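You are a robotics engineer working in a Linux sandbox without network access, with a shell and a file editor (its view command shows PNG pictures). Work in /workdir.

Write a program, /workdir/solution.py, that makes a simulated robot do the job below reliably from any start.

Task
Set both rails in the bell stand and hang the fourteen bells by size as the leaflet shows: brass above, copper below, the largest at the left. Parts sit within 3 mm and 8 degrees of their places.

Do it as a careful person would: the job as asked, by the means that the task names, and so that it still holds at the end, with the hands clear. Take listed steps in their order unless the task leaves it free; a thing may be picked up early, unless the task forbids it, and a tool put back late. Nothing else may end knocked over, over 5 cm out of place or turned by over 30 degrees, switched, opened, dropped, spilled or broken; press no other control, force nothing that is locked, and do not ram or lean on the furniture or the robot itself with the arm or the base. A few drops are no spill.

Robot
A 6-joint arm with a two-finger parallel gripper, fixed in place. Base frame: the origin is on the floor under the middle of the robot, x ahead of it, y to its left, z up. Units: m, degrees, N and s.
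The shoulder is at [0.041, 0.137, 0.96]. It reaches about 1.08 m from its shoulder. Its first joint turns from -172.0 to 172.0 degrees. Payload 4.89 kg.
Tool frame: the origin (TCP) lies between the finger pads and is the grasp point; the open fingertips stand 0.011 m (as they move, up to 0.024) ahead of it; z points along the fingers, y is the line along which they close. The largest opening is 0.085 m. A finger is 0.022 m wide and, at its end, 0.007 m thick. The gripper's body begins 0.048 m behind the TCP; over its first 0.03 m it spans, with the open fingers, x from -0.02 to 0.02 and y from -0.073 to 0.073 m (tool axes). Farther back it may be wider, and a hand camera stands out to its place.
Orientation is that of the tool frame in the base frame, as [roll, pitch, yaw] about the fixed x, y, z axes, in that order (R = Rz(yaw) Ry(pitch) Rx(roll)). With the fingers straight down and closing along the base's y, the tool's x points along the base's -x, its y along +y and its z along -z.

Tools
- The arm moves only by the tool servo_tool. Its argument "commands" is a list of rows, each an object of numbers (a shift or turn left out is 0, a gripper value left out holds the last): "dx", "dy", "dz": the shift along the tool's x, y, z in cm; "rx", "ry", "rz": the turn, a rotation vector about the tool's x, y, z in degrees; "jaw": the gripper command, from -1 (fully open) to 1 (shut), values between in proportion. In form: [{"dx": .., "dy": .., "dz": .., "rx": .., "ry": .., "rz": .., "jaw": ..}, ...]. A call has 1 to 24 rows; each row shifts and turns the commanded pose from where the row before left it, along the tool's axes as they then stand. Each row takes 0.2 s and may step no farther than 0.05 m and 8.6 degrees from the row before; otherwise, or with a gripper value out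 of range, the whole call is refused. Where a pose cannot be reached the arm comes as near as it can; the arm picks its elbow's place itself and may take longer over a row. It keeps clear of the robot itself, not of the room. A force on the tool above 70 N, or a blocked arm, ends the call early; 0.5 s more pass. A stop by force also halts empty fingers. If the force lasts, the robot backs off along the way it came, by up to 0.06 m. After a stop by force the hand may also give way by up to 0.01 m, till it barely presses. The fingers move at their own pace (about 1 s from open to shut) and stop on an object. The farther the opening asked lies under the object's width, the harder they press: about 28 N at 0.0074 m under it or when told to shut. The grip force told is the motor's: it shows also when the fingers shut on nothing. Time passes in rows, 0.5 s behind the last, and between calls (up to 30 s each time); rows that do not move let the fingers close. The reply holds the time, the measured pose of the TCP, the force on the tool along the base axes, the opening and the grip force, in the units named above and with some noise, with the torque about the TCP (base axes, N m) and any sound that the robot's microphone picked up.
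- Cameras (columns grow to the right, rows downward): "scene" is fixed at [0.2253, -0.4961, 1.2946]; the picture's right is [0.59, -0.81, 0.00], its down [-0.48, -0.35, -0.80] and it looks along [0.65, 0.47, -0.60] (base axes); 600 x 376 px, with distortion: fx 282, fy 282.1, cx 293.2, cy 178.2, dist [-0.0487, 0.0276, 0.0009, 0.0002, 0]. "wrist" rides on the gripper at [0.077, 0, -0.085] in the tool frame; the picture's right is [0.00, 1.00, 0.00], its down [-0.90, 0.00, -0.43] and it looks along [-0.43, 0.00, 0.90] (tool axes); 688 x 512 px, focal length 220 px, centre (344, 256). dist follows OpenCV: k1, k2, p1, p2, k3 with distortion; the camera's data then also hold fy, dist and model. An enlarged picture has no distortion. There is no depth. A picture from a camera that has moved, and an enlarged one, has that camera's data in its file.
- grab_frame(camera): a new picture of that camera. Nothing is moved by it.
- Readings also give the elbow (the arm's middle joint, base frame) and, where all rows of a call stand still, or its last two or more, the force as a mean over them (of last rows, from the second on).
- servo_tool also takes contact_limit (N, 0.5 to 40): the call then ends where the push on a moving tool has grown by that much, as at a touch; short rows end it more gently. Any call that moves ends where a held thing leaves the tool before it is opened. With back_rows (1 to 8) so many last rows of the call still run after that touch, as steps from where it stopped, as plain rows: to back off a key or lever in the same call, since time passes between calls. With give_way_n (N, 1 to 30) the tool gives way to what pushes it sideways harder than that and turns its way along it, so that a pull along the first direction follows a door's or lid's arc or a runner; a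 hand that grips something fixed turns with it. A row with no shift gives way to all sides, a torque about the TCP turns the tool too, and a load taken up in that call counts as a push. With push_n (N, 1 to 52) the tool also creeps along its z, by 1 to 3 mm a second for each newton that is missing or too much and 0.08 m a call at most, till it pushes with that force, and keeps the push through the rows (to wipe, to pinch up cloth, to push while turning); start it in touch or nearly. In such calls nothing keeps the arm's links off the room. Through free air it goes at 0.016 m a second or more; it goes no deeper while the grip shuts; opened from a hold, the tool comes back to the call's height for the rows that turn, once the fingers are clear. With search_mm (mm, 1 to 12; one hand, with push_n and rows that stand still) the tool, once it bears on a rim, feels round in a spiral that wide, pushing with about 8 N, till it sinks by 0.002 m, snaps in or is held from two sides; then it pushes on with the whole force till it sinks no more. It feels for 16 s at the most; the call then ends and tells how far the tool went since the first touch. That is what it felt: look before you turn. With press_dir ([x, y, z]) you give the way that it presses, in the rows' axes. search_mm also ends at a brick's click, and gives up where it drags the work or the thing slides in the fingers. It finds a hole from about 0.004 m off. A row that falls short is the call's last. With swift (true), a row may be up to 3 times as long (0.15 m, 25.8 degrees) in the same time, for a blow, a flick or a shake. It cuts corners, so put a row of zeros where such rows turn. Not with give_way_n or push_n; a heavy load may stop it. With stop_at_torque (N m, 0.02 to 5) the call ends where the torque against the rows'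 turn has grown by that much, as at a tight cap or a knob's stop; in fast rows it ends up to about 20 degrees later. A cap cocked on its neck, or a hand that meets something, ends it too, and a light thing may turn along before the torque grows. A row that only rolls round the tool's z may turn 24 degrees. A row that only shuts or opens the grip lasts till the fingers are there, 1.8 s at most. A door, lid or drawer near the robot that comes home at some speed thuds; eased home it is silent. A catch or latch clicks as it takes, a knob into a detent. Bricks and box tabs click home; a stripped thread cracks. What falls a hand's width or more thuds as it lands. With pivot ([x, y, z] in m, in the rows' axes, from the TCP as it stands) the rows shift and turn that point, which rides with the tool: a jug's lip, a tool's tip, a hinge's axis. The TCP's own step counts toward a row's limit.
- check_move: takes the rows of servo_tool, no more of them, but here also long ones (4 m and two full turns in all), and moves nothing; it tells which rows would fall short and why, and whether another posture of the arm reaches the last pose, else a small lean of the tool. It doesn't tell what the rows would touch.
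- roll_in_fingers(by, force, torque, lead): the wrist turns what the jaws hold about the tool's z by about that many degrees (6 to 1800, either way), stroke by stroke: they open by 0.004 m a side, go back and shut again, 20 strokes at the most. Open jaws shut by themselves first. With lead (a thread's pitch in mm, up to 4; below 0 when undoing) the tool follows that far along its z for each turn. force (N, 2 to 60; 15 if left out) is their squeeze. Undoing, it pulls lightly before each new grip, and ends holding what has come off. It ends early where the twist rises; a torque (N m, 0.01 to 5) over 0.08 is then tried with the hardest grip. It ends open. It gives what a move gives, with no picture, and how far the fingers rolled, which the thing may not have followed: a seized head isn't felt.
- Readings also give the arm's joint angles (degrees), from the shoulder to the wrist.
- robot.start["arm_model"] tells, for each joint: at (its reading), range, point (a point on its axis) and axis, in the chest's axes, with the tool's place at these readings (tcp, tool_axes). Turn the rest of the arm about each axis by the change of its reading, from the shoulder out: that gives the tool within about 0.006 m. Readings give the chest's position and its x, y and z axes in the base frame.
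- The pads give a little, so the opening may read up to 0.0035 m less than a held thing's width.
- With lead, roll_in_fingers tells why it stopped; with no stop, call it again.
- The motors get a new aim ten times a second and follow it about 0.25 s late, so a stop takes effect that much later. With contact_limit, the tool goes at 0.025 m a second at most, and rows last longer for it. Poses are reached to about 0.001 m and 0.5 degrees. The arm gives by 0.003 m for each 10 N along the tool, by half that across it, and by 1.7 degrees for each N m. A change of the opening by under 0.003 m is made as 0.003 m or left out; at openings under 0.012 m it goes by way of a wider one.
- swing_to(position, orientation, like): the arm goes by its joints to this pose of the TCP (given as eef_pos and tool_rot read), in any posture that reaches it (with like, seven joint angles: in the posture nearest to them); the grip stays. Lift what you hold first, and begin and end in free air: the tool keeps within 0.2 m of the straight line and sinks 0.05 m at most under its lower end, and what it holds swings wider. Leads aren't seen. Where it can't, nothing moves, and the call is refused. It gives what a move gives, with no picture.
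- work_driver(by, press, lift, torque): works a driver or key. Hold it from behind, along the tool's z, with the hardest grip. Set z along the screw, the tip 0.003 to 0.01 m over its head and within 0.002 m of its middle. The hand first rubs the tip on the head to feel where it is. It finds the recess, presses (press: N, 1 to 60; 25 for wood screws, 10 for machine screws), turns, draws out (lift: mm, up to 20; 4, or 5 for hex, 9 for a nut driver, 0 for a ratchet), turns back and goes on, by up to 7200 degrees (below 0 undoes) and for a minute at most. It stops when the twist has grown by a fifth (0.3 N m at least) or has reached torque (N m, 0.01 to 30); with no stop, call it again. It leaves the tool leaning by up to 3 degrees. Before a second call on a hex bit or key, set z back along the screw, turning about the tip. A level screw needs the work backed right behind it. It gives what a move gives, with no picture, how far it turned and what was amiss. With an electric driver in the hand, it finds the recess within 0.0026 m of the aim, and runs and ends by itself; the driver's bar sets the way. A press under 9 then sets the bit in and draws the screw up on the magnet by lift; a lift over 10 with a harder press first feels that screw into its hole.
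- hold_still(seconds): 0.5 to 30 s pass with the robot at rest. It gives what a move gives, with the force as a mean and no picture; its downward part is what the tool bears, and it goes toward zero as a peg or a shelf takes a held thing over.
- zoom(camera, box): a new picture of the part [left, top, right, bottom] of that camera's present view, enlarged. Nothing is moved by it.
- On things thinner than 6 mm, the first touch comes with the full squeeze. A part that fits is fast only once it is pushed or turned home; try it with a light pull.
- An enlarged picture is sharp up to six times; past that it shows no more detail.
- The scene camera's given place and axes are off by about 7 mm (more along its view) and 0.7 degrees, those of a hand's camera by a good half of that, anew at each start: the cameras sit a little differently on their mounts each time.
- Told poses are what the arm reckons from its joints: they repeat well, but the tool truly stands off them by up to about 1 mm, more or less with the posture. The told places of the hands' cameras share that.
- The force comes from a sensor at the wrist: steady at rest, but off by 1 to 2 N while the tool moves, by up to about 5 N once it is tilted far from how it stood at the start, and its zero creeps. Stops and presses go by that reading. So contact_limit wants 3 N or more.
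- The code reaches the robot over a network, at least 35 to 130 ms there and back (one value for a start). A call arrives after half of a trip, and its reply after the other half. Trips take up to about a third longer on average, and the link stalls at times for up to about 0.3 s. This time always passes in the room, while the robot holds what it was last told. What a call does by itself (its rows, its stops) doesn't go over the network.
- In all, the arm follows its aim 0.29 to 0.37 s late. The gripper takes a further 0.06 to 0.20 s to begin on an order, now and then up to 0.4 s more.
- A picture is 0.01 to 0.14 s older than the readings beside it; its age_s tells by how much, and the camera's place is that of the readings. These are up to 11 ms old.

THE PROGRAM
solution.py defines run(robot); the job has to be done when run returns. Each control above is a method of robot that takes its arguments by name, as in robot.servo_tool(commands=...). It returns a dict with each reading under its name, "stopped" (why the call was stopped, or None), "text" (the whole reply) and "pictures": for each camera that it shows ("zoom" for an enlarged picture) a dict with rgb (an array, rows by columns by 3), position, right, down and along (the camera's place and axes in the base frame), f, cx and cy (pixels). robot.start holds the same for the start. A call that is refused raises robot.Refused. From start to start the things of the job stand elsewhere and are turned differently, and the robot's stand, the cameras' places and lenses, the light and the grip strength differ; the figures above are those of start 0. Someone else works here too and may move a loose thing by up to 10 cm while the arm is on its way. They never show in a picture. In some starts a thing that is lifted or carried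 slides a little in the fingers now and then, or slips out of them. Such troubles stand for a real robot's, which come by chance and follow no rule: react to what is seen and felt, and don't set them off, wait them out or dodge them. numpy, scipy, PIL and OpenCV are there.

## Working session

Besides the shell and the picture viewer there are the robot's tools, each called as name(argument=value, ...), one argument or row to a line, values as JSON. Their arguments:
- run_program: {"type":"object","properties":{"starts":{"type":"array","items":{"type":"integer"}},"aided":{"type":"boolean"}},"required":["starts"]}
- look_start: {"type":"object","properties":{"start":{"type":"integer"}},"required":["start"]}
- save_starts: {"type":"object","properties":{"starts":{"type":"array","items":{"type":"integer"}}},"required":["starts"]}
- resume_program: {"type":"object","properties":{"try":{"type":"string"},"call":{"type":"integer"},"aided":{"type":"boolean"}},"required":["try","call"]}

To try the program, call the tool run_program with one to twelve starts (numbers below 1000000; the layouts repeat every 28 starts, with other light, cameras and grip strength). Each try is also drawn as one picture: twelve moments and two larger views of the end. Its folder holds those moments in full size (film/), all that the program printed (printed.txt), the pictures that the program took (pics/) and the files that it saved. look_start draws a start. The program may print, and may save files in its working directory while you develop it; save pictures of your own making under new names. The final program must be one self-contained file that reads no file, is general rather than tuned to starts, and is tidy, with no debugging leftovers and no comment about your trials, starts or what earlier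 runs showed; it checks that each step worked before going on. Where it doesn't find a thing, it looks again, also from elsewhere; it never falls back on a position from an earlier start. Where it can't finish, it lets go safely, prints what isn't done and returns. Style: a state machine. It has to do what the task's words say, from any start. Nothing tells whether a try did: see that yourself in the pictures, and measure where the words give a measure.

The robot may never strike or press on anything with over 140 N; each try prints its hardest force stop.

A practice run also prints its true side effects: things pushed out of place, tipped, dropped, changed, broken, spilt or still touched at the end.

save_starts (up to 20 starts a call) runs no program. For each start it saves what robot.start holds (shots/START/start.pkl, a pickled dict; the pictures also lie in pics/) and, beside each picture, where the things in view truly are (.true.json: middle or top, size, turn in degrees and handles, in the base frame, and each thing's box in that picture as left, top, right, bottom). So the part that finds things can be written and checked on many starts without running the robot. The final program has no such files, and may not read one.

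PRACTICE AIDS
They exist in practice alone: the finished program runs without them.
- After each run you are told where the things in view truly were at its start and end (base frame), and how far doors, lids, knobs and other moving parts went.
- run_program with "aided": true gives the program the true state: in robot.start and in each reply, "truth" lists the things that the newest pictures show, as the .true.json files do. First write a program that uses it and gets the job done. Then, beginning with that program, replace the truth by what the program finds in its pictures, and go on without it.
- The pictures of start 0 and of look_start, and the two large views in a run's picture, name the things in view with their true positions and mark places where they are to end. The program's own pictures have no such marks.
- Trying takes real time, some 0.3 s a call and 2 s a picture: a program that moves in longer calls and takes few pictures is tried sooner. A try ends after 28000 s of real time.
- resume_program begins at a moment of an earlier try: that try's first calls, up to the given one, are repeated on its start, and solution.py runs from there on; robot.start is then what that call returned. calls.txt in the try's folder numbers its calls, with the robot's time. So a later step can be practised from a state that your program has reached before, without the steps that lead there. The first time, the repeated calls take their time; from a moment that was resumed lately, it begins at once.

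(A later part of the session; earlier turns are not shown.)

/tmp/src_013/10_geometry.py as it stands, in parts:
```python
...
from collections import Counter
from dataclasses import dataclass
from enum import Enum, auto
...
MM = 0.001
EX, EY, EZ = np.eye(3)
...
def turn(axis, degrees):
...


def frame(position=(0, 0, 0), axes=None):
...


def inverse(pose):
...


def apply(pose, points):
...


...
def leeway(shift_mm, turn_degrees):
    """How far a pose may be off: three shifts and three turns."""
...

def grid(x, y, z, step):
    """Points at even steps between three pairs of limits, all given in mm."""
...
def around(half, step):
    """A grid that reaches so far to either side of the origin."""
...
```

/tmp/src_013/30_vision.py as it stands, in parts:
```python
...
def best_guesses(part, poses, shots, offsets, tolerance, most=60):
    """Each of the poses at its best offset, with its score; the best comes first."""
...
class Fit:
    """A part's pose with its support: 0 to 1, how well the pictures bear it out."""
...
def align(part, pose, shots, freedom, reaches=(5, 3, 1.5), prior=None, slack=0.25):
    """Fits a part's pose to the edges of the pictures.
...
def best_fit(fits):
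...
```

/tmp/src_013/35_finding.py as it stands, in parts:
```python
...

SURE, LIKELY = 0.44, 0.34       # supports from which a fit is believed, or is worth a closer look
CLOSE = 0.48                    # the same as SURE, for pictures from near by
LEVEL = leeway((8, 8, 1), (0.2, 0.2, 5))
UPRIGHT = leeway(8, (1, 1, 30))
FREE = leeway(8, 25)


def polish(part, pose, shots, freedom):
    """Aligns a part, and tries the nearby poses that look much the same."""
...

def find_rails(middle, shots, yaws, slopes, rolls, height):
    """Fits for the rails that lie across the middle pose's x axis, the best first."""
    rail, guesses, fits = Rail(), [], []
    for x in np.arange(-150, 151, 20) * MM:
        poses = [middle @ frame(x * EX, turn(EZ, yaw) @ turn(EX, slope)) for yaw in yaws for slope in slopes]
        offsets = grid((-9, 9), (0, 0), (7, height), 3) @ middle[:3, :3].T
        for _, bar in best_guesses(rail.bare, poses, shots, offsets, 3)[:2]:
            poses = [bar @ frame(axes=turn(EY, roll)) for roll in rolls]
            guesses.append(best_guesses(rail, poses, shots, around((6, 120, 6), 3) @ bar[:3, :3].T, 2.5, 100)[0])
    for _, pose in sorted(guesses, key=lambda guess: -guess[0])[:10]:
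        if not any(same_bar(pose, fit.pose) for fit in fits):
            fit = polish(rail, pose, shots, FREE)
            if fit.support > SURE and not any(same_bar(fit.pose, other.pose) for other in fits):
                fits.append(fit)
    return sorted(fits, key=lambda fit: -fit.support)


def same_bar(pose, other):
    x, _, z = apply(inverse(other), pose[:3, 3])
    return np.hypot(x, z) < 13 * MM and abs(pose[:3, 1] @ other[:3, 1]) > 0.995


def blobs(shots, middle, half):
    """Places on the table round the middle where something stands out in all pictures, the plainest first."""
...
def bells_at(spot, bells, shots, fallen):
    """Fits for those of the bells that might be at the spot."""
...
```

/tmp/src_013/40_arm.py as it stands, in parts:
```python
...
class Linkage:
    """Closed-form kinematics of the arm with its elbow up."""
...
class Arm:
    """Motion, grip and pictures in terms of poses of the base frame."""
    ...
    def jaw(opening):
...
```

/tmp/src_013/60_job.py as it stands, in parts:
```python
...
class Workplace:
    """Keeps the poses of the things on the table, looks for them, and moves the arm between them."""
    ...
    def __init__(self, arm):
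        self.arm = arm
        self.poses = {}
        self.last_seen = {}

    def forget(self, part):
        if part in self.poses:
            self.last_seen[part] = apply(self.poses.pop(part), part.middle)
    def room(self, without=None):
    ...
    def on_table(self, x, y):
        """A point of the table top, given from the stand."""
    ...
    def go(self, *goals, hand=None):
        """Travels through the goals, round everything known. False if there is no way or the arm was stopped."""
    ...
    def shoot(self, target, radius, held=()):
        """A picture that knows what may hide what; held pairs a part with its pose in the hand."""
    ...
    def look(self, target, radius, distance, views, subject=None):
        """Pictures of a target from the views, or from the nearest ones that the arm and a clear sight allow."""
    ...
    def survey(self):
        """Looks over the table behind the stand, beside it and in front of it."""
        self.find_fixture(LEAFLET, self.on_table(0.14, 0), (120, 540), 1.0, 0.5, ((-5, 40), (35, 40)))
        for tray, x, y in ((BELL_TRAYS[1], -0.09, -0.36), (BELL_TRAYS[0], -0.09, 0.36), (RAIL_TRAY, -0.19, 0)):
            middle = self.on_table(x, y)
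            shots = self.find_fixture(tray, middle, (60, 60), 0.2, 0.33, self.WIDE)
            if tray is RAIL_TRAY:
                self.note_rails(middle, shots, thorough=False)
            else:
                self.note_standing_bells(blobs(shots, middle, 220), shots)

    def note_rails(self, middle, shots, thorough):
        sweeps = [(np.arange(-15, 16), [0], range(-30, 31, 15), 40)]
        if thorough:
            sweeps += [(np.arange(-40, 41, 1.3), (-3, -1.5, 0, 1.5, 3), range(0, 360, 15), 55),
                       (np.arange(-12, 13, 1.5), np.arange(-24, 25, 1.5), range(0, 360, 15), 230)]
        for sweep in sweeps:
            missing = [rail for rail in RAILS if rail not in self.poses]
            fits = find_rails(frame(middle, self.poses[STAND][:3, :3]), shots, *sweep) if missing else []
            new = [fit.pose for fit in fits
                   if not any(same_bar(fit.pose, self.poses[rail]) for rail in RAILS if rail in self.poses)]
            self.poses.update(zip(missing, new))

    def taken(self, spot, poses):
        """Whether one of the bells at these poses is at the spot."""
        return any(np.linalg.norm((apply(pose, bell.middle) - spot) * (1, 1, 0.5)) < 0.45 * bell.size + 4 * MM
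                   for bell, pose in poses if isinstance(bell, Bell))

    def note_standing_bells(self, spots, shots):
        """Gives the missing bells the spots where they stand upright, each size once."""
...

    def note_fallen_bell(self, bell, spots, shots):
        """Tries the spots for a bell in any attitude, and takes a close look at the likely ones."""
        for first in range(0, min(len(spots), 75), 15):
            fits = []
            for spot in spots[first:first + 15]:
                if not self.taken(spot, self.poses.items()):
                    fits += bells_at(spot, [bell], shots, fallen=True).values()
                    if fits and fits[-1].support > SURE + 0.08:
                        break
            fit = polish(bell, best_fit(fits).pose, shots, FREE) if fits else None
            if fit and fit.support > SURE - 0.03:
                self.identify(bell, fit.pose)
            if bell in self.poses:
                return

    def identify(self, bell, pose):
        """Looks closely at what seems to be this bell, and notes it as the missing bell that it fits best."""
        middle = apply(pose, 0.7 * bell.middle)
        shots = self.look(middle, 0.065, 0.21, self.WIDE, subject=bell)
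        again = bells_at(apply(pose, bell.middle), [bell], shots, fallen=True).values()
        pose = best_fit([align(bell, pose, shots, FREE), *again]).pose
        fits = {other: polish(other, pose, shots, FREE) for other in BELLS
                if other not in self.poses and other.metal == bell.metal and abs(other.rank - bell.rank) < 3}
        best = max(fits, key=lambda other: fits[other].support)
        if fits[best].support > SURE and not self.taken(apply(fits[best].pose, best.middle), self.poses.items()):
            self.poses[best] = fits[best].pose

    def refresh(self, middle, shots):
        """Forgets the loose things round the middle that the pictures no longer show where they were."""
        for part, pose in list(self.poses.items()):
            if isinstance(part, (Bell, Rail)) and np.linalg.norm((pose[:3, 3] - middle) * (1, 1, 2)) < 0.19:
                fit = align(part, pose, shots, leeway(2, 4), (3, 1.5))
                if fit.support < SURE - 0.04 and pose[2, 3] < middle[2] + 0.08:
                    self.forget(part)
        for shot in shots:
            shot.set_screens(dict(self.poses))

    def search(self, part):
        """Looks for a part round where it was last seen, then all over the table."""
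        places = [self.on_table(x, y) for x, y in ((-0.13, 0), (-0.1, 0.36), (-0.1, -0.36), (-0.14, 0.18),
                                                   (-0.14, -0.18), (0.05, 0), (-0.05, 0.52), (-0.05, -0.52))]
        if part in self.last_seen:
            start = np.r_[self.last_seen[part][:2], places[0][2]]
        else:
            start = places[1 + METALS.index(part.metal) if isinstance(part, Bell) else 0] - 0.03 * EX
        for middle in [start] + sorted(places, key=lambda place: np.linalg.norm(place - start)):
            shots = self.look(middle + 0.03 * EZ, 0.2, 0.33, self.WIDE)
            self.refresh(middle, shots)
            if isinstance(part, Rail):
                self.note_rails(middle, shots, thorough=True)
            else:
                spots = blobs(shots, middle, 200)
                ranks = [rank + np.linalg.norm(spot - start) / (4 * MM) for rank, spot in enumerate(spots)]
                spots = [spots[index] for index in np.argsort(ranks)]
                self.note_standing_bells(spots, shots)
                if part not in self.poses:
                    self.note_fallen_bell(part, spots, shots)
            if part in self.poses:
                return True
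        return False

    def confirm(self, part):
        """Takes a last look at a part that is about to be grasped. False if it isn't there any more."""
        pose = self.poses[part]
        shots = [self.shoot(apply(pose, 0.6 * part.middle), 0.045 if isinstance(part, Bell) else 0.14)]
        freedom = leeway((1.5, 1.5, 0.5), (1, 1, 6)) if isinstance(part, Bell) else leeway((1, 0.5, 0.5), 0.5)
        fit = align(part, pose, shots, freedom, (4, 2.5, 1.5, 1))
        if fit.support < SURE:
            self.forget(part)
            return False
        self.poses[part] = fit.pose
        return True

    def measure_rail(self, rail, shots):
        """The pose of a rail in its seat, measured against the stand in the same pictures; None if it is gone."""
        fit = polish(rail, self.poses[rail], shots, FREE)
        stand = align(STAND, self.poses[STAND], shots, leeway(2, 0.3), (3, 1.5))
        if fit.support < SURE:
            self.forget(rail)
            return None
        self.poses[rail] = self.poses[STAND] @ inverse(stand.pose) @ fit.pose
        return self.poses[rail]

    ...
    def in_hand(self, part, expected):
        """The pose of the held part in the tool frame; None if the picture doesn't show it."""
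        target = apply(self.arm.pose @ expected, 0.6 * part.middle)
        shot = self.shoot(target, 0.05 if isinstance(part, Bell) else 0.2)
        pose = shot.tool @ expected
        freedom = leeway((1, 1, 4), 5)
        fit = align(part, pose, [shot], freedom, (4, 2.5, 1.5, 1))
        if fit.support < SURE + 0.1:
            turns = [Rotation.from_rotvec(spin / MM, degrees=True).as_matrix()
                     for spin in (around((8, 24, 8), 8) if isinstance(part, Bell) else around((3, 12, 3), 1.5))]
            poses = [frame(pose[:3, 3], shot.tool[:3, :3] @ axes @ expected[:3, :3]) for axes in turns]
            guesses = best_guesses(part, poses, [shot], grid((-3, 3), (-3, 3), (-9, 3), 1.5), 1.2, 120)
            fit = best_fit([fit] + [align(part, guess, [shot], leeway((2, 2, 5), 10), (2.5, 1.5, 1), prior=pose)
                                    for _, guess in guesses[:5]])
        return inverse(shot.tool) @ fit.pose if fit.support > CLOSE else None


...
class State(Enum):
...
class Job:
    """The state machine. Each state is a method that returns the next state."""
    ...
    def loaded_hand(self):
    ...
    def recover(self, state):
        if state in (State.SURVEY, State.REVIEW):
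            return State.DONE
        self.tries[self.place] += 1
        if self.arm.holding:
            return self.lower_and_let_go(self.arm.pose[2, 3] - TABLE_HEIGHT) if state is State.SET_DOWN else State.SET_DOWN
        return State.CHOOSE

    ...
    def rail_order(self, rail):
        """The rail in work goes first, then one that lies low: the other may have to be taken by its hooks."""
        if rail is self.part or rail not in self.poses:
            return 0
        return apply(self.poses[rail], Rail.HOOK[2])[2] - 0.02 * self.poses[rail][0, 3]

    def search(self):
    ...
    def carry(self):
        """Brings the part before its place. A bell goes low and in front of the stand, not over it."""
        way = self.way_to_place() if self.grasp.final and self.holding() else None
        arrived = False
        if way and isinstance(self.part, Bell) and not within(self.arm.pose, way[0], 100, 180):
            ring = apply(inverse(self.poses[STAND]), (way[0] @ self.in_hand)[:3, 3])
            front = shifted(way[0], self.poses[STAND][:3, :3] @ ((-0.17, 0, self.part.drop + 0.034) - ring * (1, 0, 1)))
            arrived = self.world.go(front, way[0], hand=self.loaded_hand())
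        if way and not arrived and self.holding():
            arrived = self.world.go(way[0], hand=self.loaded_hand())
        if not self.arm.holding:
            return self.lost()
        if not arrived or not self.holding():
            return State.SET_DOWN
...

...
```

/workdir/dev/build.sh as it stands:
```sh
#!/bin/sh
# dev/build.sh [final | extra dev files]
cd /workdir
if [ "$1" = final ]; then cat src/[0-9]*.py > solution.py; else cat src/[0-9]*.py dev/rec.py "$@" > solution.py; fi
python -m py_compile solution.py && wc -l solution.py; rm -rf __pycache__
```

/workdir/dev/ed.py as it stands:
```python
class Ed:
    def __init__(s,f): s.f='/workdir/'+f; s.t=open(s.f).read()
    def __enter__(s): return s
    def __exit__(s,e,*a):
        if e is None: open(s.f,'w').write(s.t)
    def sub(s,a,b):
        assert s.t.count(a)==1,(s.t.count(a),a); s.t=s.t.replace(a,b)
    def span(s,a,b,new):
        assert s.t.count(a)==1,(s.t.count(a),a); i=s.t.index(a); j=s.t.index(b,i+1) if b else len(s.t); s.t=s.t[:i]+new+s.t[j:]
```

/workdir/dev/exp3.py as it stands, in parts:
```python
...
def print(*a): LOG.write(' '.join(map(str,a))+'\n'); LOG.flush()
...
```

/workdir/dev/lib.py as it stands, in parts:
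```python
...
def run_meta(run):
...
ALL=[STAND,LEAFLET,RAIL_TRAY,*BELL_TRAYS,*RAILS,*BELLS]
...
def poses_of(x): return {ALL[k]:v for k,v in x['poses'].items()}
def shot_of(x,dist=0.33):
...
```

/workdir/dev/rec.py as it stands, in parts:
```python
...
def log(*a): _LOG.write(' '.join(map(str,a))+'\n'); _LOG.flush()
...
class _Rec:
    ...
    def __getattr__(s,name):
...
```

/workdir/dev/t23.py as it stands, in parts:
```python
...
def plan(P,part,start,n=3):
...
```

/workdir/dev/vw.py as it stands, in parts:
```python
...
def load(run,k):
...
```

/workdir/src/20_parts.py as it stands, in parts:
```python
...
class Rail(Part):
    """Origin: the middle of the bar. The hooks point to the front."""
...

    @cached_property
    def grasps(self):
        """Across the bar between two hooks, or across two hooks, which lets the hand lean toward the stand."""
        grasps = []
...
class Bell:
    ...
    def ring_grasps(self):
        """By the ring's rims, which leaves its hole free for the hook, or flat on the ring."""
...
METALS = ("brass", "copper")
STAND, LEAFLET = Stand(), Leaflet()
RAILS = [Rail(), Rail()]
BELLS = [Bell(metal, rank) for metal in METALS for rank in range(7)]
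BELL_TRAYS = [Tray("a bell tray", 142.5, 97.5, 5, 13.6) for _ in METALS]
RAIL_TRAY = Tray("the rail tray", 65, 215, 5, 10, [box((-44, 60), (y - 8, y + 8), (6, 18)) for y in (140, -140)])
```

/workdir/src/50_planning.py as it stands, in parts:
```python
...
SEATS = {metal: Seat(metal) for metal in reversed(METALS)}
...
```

```bash
cd /workdir && PYTHONPATH=dev python - <<'E'
from ed import Ed
with Ed('src/35_finding.py') as e:
    e.sub('''SURE, LIKELY = 0.44, 0.34       # supports from which a fit is believed, or is worth a closer look
CLOSE = 0.48                    # the same as SURE, for pictures from near by
''','''# The supports from which a fit is believed:
LIKELY = 0.34       # for a tray or the leaflet, which are partly hidden
SURE = 0.44         # for a part in a wide picture
CLOSE = 0.48        # for a part in a close picture, where it is expected
PLAIN = 0.55        # for a part that might have been anywhere
''')
    e.sub('''            if fit.support > SURE and not any(same_bar''','''            if fit.support > PLAIN and not any(same_bar''')
with Ed('src/60_job.py') as e:
    e.sub('''        self.last_seen = {}

''','''        self.last_seen = {}
        self.told_apart = set()     # the bells whose size has been made sure of

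''')
    e.span('''    def note_rails(''','''    def taken(''','''    def credit(self, part, fit):
        """A fit's support, less what speaks against it: that the part would float, or be sunk into something."""
        gap = self.room(part).boxes.gap(apply(fit.pose, part.skin)).min() / MM
        return fit.support - 0.03 * (max(-gap - 2.5, 0) + np.clip(gap - 3, 0, 1))

    def note_rails(self, middle, shots, thorough):
        """Looks for the missing rails: lying square and low, and if thorough also askew, rolled over or high up."""
        sweeps = [(np.arange(-15, 16), [0], range(-30, 31, 15), 40)]
        if thorough:
            sweeps += [(np.arange(-12, 13), [0], range(0, 360, 15), 230),
                       (np.arange(-12, 13, 1.5), np.arange(-24, 25, 1.5), range(0, 360, 15), 230),
                       (np.arange(-40, 41, 1.3), (-3, -1.5, 0, 1.5, 3), range(0, 360, 15), 55)]
        for sweep in sweeps:
            missing = [rail for rail in RAILS if rail not in self.poses]
            known = [self.poses[rail] for rail in RAILS if rail in self.poses]
            fits = find_rails(frame(middle, self.poses[STAND][:3, :3]), shots, known, *sweep) if missing else []
            self.poses.update(zip(missing, [fit.pose for fit in fits if self.credit(missing[0], fit) > PLAIN]))

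''')
    e.span('''    def note_fallen_bell(''','''    def refresh(''','''    def note_fallen_bell(self, bell, spots, shots):
        """Tries the spots for a bell in any attitude, and takes a close look at the likely ones."""
        for first in range(0, min(len(spots), 75), 15):
            finds = []
            for spot in spots[first:first + 15]:
                if not self.taken(spot, self.poses.items()):
                    finds += [Fit(fit.pose, self.credit(bell, fit))
                              for fit in bells_at(spot, [bell], shots, fallen=True).values()
                              if not self.taken(apply(fit.pose, bell.middle), self.poses.items())]
                    if finds and finds[-1].support > SURE + 0.08:
                        break
            fit = polish(bell, best_fit(finds).pose, shots, FREE) if finds else None
            if fit and self.credit(bell, fit) > SURE - 0.03:
                self.identify(bell, fit.pose)
            if bell in self.poses:
                return

    def identify(self, bell, pose):
        """Looks closely at what seems to be this bell, and notes it as the bell that it fits best."""
        middle = apply(pose, 0.7 * bell.middle)
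        shots = self.look(middle, 0.065, 0.21, self.WIDE, subject=bell)
        if not shots:
            return
        again = bells_at(apply(pose, bell.middle), [bell], shots, fallen=True).values()
        pose = best_fit([align(bell, pose, shots, FREE), *again]).pose
        fits = {other: polish(other, pose, shots, FREE) for other in [bell] + bell.likenesses(2)
                if other not in self.poses or other not in self.told_apart}
        best = max(fits, key=lambda other: fits[other].support - 0.03 * (other in self.poses))
        others = [(other, pose) for other, pose in self.poses.items() if other is not best]
        if self.credit(best, fits[best]) > PLAIN and not self.taken(apply(fits[best].pose, best.middle), others):
            self.poses[best] = fits[best].pose
            self.told_apart.add(best)

''')
    e.span('''    def search(self, part):''','''    def measure_rail(''','''    def search(self, part):
        """Looks for a part round where it was last seen, then all over the table."""
        places = [self.on_table(x, y) for x, y in ((-0.13, 0), (-0.1, 0.36), (-0.1, -0.36), (-0.14, 0.18),
                                                   (-0.14, -0.18), (0.05, 0), (-0.05, 0.52), (-0.05, -0.52))]
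        home = places[1 + METALS.index(part.metal) if isinstance(part, Bell) else 0] - 0.03 * EX
        start = np.r_[self.last_seen.get(part, home)[:2], home[2]]
        first = start if isinstance(part, Bell) else np.r_[min(start[0], places[0][0] + 0.07), start[1:]]
        for middle in [first] + sorted(places, key=lambda place: np.linalg.norm(place - start)):
            if isinstance(part, Rail):
                shots = self.look(middle + 0.06 * EZ, 0.25, 0.38, self.WIDE)
            else:
                shots = self.look(middle + 0.03 * EZ, 0.2, 0.33, self.WIDE)
            if len(shots) < 2:
                continue
            self.refresh(middle, shots)
            if isinstance(part, Rail):
                self.note_rails(middle, shots, thorough=True)
            else:
                spots = blobs(shots, middle, 200)
                ranks = [rank + np.linalg.norm(spot - start) / (4 * MM) for rank, spot in enumerate(spots)]
                spots = [spots[index] for index in np.argsort(ranks)]
                self.note_standing_bells(spots, shots)
                if part not in self.poses:
                    self.note_fallen_bell(part, spots, shots)
            if part in self.poses:
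                return True
        return False

    def confirm(self, part):
        """Takes a last look at a part that is about to be grasped. False if it is gone, or may be another one."""
        pose, is_bell = self.poses[part], isinstance(part, Bell)
        self.forget(part)
        shots = [self.shoot(apply(pose, 0.6 * part.middle), 0.045 if is_bell else 0.14)]
        freedom = leeway((1.5, 1.5, 0.5), (1, 1, 6)) if is_bell else leeway((1, 0.5, 0.5), 0.5)
        fit = align(part, pose, shots, freedom, FINE)
        if fit.support < SURE:
            return False
        if is_bell and part not in self.told_apart:
            rival = best_fit(align(other, pose @ frame((other.drop - part.drop) * EZ), shots, freedom, FINE)
                             for other in part.likenesses(1))
            if fit.support < max(rival.support + 0.01, PLAIN):
                self.identify(part, fit.pose)
                return False
            self.told_apart.add(part)
        self.poses[part] = fit.pose
        return True

''')
    e.sub("fit = align(part, pose, [shot], freedom, (4, 2.5, 1.5, 1))","fit = align(part, pose, [shot], freedom, FINE)")
with Ed('src/35_finding.py') as e:
    e.sub('''FREE = leeway(8, 25)
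''','''FREE = leeway(8, 25)
FINE = (4, 2.5, 1.5, 1)     # reaches for aligning a part in a close picture, mm
''')
    e.span('''def find_rails(''','''def same_bar(''','''def find_rails(middle, shots, known, yaws, slopes, rolls, height):
    """Fits for rails that lie across the middle pose's x axis, other than the known ones; the best comes first."""
    rail, guesses, fits = Rail(), [], []

    def is_new(pose):
        return not any(same_bar(pose, other) for other in known + [fit.pose for fit in fits])

    for x in np.arange(-150, 151, 20) * MM:
        poses = [middle @ frame(x * EX, turn(EZ, yaw) @ turn(EX, slope)) for yaw in yaws for slope in slopes]
        offsets = grid((-9, 9), (0, 0), (7, height), 3) @ middle[:3, :3].T
        for _, bar in best_guesses(rail.bare, poses, shots, offsets, 3)[:2]:
            poses = [bar @ frame(axes=turn(EY, roll)) for roll in rolls]
            guesses.append(best_guesses(rail, poses, shots, around((6, 120, 6), 3) @ bar[:3, :3].T, 2.5, 100)[0])
    for _, pose in sorted(guesses, key=lambda guess: -guess[0])[:10]:
        if is_new(pose):
            fit = polish(rail, pose, shots, FREE)
            if fit.support > PLAIN and is_new(fit.pose):
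                fits.append(fit)
    return sorted(fits, key=lambda fit: -fit.support)


''')
with Ed('src/20_parts.py') as e:
    e.sub('''    @cached_property
    def grasps(self):
        return self.ring_grasps()''','''    def likenesses(self, steps):
        """The other bells that differ from this one by so many steps at most, in size or metal."""
        return [other for other in BELLS if 0 < abs(other.rank - self.rank) + (other.metal != self.metal) <= steps]

    @cached_property
    def grasps(self):
        return self.ring_grasps()''')
E
grep -n "look(" src/60_job.py
```

```text
51:    def look(self, target, radius, distance, views, subject=None):
81:                shots += self.look(self.on_table(0, side) + 0.09 * EZ, 0.17 if side else 0.21, 0.34, views)
113:            shots = self.look(middle + 0.03 * EZ, more * radius, more * distance, views)
199:        shots = self.look(middle, 0.065, 0.21, self.WIDE, subject=bell)
231:                shots = self.look(middle + 0.06 * EZ, 0.25, 0.38, self.WIDE)
233:                shots = self.look(middle + 0.03 * EZ, 0.2, 0.33, self.WIDE)
595:            shots = world.look(self.poses[part][:3, 3], 0.17, 0.26, ((-40, 25), (0, 15), (40, 25)))
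598:            shots = world.look(apply(self.poses[part], 0.4 * part.middle), 0.075, 0.19, world.PAIR, part)
609:                shots = self.world.look(middle, 0.1, 0.22, self.world.PAIR)
```

```bash
cd /workdir && PYTHONPATH=dev python - <<'E'
from ed import Ed
with Ed('src/60_job.py') as e:
    e.sub('''        middle = apply(pose, 0.7 * bell.middle)
        shots = self.look(middle, 0.065, 0.21, self.WIDE, subject=bell)
        if not shots:
            return
''','''        try:
            shots = self.look(apply(pose, 0.7 * bell.middle), 0.065, 0.21, self.WIDE, subject=bell)
        except Stuck:
            return
''')
    e.sub('''            if isinstance(part, Rail):
                shots = self.look(middle + 0.06 * EZ, 0.25, 0.38, self.WIDE)
            else:
                shots = self.look(middle + 0.03 * EZ, 0.2, 0.33, self.WIDE)
            if len(shots) < 2:
                continue
            self.refresh(middle, shots)
            if isinstance(part, Rail):
                self.note_rails(middle, shots, thorough=True)
            else:
                spots = blobs(shots, middle, 200)
                ranks = [rank + np.linalg.norm(spot - start) / (4 * MM) for rank, spot in enumerate(spots)]
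                spots = [spots[index] for index in np.argsort(ranks)]
                self.note_standing_bells(spots, shots)
                if part not in self.poses:
                    self.note_fallen_bell(part, spots, shots)
            if part in self.poses:
                return True
        return False
''','''            with suppress(Stuck):
                self.search_round(middle, part, start)
            if part in self.poses:
                return True
        return False

    def search_round(self, middle, part, likeliest):
        if isinstance(part, Rail):
            shots = self.look(middle + 0.06 * EZ, 0.25, 0.38, self.WIDE)
            self.refresh(middle, shots)
            self.note_rails(middle, shots, thorough=True)
            return
        shots = self.look(middle + 0.03 * EZ, 0.2, 0.33, self.WIDE)
        self.refresh(middle, shots)
        spots = blobs(shots, middle, 200)
        ranks = [rank + np.linalg.norm(spot - likeliest) / (4 * MM) for rank, spot in enumerate(spots)]
        spots = [spots[index] for index in np.argsort(ranks)]
        self.note_standing_bells(spots, shots)
        if part not in self.poses:
            self.note_fallen_bell(part, spots, shots)
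''')
    e.sub('''            arrived = self.world.go(front, way[0], hand=self.loaded_hand())
''','''            if self.world.room().gap(front, self.loaded_hand()) > 12 * MM:
                arrived = self.world.go(front, way[0], hand=self.loaded_hand())
''')
    e.sub('''        self.tries[self.place] += 1
        return State.PICK if''','''        self.tries.update((self.place, self.part))
        return State.PICK if''')
    e.sub('''        """The rail in work goes first, then one that lies low: the other may have to be taken by its hooks."""
        if rail is self.part or rail not in self.poses:
            return 0
        return apply(self.poses[rail], Rail.HOOK[2])[2] - 0.02 * self.poses[rail][0, 3]
''','''        """The rail in work goes first, then one that lies low: the other may have to be taken by its hooks."""
        if rail is self.part or rail not in self.poses:
            return self.tries[rail] // 5, 0
        return self.tries[rail] // 5, apply(self.poses[rail], Rail.HOOK[2])[2] - 0.02 * self.poses[rail][0, 3]
''')
    e.sub("((BELL_TRAYS[1], -0.09, -0.36), (BELL_TRAYS[0], -0.09, 0.36), (RAIL_TRAY, -0.19, 0))","((BELL_TRAYS[1], -0.11, -0.36), (BELL_TRAYS[0], -0.11, 0.36), (RAIL_TRAY, -0.19, 0))")
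with Ed('src/10_geometry.py') as e:
    e.sub("from dataclasses","from contextlib import suppress\nfrom dataclasses")
E
python - <<'E'
import json,glob,numpy as np
rows=[]
for d in glob.glob('shots/*/'):
    T=[]
    for f in glob.glob(d+'pics/*.true.json')+glob.glob(d+'*.true.json'):
        j=json.load(open(f)); T+= j if isinstance(j,list) else j.get('things',[])
    st=[t for t in T if 'stand' in t['name']]
    if not st: continue
    s=st[0]; c=np.array(s.get('centre',s.get('middle')))
    rows+= [(t['name'],np.array(t.get('centre',t.get('middle')))-c,s['yaw'] if 'yaw' in s else 0) for t in T if 'bell' in t['name'] and 'stand' not in t['name']]
print(set(r[0] for r in rows))
for n in set(r[0] for r in rows):
    a=np.array([r[1] for r in rows if r[0]==n]); print(n,a.min(0),a.max(0),a.mean(0))
E
```

```text
{'copper cow bell', 'brass cone bell'}
copper cow bell [-0.235 -0.436 -0.076] [ 0.029 -0.261 -0.066] [-0.0970098  -0.34715686 -0.071     ]
brass cone bell [-0.28   0.266 -0.094] [ 0.09   0.45  -0.066] [-0.09971008  0.35706303 -0.07144118]
```

```bash
cd /workdir && grep -n "suppress\|told_apart\|brink\|likenesses" src/*.py | cut -c1-140 && dev/build.sh && cat dev/t23.py
```

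```text
src/10_geometry.py:4:from contextlib import suppress
src/20_parts.py:236:    def likenesses(self, steps):
src/50_planning.py:38:        self.brink = poses[STAND][0, 3] - 0.21      # nothing is carried nearer to the table's edge than this
src/50_planning.py:77:                if hand.loaded and any(pose[0, 3] < min(self.brink, start[0, 3], goal[0, 3]) for pose in detour):
src/60_job.py:22:        self.told_apart = set()     # the bells whose size has been made sure of
src/60_job.py:204:        fits = {other: polish(other, pose, shots, FREE) for other in [bell] + bell.likenesses(2)
src/60_job.py:205:                if other not in self.poses or other not in self.told_apart}
src/60_job.py:210:            self.told_apart.add(best)
src/60_job.py:230:            with suppress(Stuck):
src/60_job.py:260:        if is_bell and part not in self.told_apart:
src/60_job.py:262:                             for other in part.likenesses(1))
src/60_job.py:266:            self.told_apart.add(part)
1904 solution.py
# plan for the part of a recorded picture: t23.py run call start [poseargs]
exec(open('/workdir/dev/lib.py').read())
def desc(g): 
    P=g.pose@frame(fingertip(g.width)*EZ,FINGERS_DOWN); return 'cost %.1f final %s w %.1f at %s rot %s'%(g.cost,g.final,g.width*1000,(P[:3,3]*1000).round(1),Rotation.from_matrix(P[:3,:3]).as_euler('xyz',degrees=True).round())
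def plan(P,part,start,n=3):
    L=Linkage(pickle.load(open(f'/workdir/shots/{start}/start.pkl','rb')))
    pl=Planner(L,P,part,HOOKS[part] if isinstance(part,Bell) else [s for s in SEATS.values() if not s.occupant(P)][0]); t=time.time()
    for g in itertools.islice(pl.grasps([]),n):
        tool=P[part]@g.pose; c,r=pl.rest(inverse(g.pose),g.width+LET_GO,P[part][:3,:3])
        print('  ',desc(g),'gap %.1f'%(1000*pl.room.gap(tool,Hand(g.opening))),'lean %.0f'%angle_between(tool[:3,2],-EZ),'rest %.1f'%c,'t %.1f'%(time.time()-t))
    print('  total %.1f'%(time.time()-t)); return pl
if __name__=='__main__':
    m=run_meta('012_start6')
    P=poses_of([x for x in m if x['call']==252][0]); plan(P,BELLS[4],6)
    P=poses_of([x for x in m if x['call']==272][0]); plan(P,BELLS[4],6)
    P=poses_of([x for x in m if x['call']==154][0]); P[BELLS[1]]=frame((0.8019,0.11,0.7461),Rotation.from_euler('xyz',(-135,65,151),degrees=True).as_matrix()); plan(P,BELLS[1],6)
```

```bash
cd /workdir && cat > dev/t25.py <<'E'
__name__='x'
exec(open('/workdir/dev/t23.py').read())
class A: pass
for r,cs,st in (('013_start2',(49,51,53),2),('013_start9',(83,85,87),9),('013_start24',(98,100,102),24)):
    m=[x for x in run_meta(r) if x['call'] in cs]; shots=[shot_of(x) for x in m]
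    a=A(); a.linkage=Linkage(pickle.load(open(f'/workdir/shots/{st}/start.pkl','rb')))
    w=Workplace(a); w.poses=poses_of(m[-1]); part=ALL[m[-1]['part']]; t=time.time()
    w.note_rails(w.on_table(-0.07,0),shots,True)
    print(r,'%.0fs'%(time.time()-t),[(t['centre'],t['tilt']) for t in m[-1]['truth'] if t['name']=='hook rail'])
    if part in w.poses:
        P=w.poses[part]; print('  ',apply(P,[-.0175,0,0]),Rotation.from_matrix(P[:3,:3]).as_euler('yxz',degrees=True)); plan(w.poses,part,st)
E
python dev/t25.py
```

```text
013_start2 11s [([0.567, -0.089, 0.769], 0), ([0.706, -0.086, 0.757], 165)]
   [ 0.7065 -0.0874  0.76  ] [164.1088  -0.2291   0.9365]
   cost 1.0 final False w 15.8 at [ -0. -28.   2.] rot [180.   0.  90.] gap 2.5 lean 16 rest 12.2 t 0.4
   cost 1.0 final False w 15.8 at [ -0. -28.   2.] rot [180.   0. -90.] gap 2.5 lean 16 rest 12.3 t 0.4
   cost 1.0 final False w 15.8 at [-0. 28.  2.] rot [180.   0.  90.] gap 2.3 lean 16 rest 12.2 t 0.4
  total 0.4
013_start9 37s [([0.756, -0.052, 0.858], 0), ([0.756, -0.053, 0.836], 0)]
013_start24 11s [([0.836, 0.002, 0.766], 90), ([0.908, -0.01, 0.836], 0)]
   [0.8358 0.001  0.7659] [87.4703  0.0289  3.1292]
   cost 4.5 final False w 58.6 at [-14.2  28.   -4.3] rot [  0. -80.   0.] gap 20.7 lean 7 rest 2.0 t 0.1
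   cost 4.5 final False w 58.6 at [-14.2 -28.   -4.3] rot [  0. -80.   0.] gap 20.9 lean 7 rest 2.0 t 0.1
   cost 4.2 final False w 58.6 at [-14.8 -28.   -6.4] rot [  0. -70.   0.] gap 2.8 lean 17 rest 2.0 t 0.1
  total 0.1
```

```bash
cd /workdir && PYTHONPATH=dev python - <<'E'
from ed import Ed
with Ed('src/35_finding.py') as e:
    e.sub('''        poses = [middle @ frame(x * EX, turn(EZ, yaw) @ turn(EX, slope)) for yaw in yaws for slope in slopes]
        offsets = grid((-9, 9), (0, 0), (7, height), 3) @ middle[:3, :3].T
''','''        base = middle @ frame((x, 0, 0.65 * height * MM))
        poses = [base @ frame(axes=turn(EZ, yaw) @ turn(EX, slope)) for yaw in yaws for slope in slopes]
        points = apply(middle, grid((-9, 9), (0, 0), (7, height), 3) + x * EX)
        for other in known:
            points = points[np.hypot(*apply(inverse(other), points).T[::2]) > 12 * MM]
        offsets = points - base[:3, 3]
''')
E
python dev/t25.py 2>&1 | grep -v "cost"
```

```text
013_start2 13s [([0.567, -0.089, 0.769], 0), ([0.706, -0.086, 0.757], 165)]
   [ 0.7065 -0.0874  0.76  ] [164.1088  -0.2291   0.9365]
  total 0.4
013_start9 12s [([0.756, -0.052, 0.858], 0), ([0.756, -0.053, 0.836], 0)]
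   [ 0.7578 -0.0524  0.8579] [ 0.1923 -0.459  -1.9542]
  total 0.0
013_start24 13s [([0.836, 0.002, 0.766], 90), ([0.908, -0.01, 0.836], 0)]
   [0.8358 0.001  0.7659] [87.4703  0.0289  3.1292]
  total 0.1
```

```bash
cd /workdir && cat > dev/drop.py <<'E'

# ---- development: drops parts on purpose
import random as _rnd
_P_RAIL,_P_BELL,_MOST=0.35,0.6,1
_count=Counter(); _plan={}
_carry=Job.carry
def _new_carry(self):
    _plan.clear()
    if _count[self.part]<_MOST and self.grasp.final:
        _count[self.part]+=1
        if _rnd.random()<(_P_RAIL if isinstance(self.part,Rail) else _P_BELL): _plan['armed']=True
    return _carry(self)
Job.carry=_new_carry
def _servo(s,**kw):
    j=s.job; rows=kw['commands']; f=_Rec.__getattr__(s,'servo_tool')
    if s.tag=='CARRY' and _plan.pop('armed',0) and len(rows)>3: _plan['at']=_rnd.randrange(1,len(rows)+(6 if len(rows)==24 else 0))
    at=_plan.get('at')
    if at is not None and s.tag=='CARRY':
        if at<len(rows) or len(rows)<24:
            at=min(at,len(rows)-1); _plan.clear(); rows=[dict(r) for r in rows[:at+3]]; rows[at]['jaw']=Arm.jaw(j.arm.opening+0.008)
            out=f(commands=rows); out['stopped']='dropped'; log('    DROP',j.part.name,(apply(inverse(j.poses[STAND]),out['eef_pos'])*1000).round()); return out
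        _plan['at']-=24
    return f(**kw)
_Rec.servo_tool=_servo
E
cat > dev/railsonly.py <<'E'

_P_RAIL,_MOST=0.9,2
_init=Job.__init__
def _new_init(self,robot):
    _init(self,robot); self.places=list(SEATS.values())
Job.__init__=_new_init
Job.TRIES=24
E
dev/build.sh dev/drop.py dev/railsonly.py
```

```text
1939 solution.py
```

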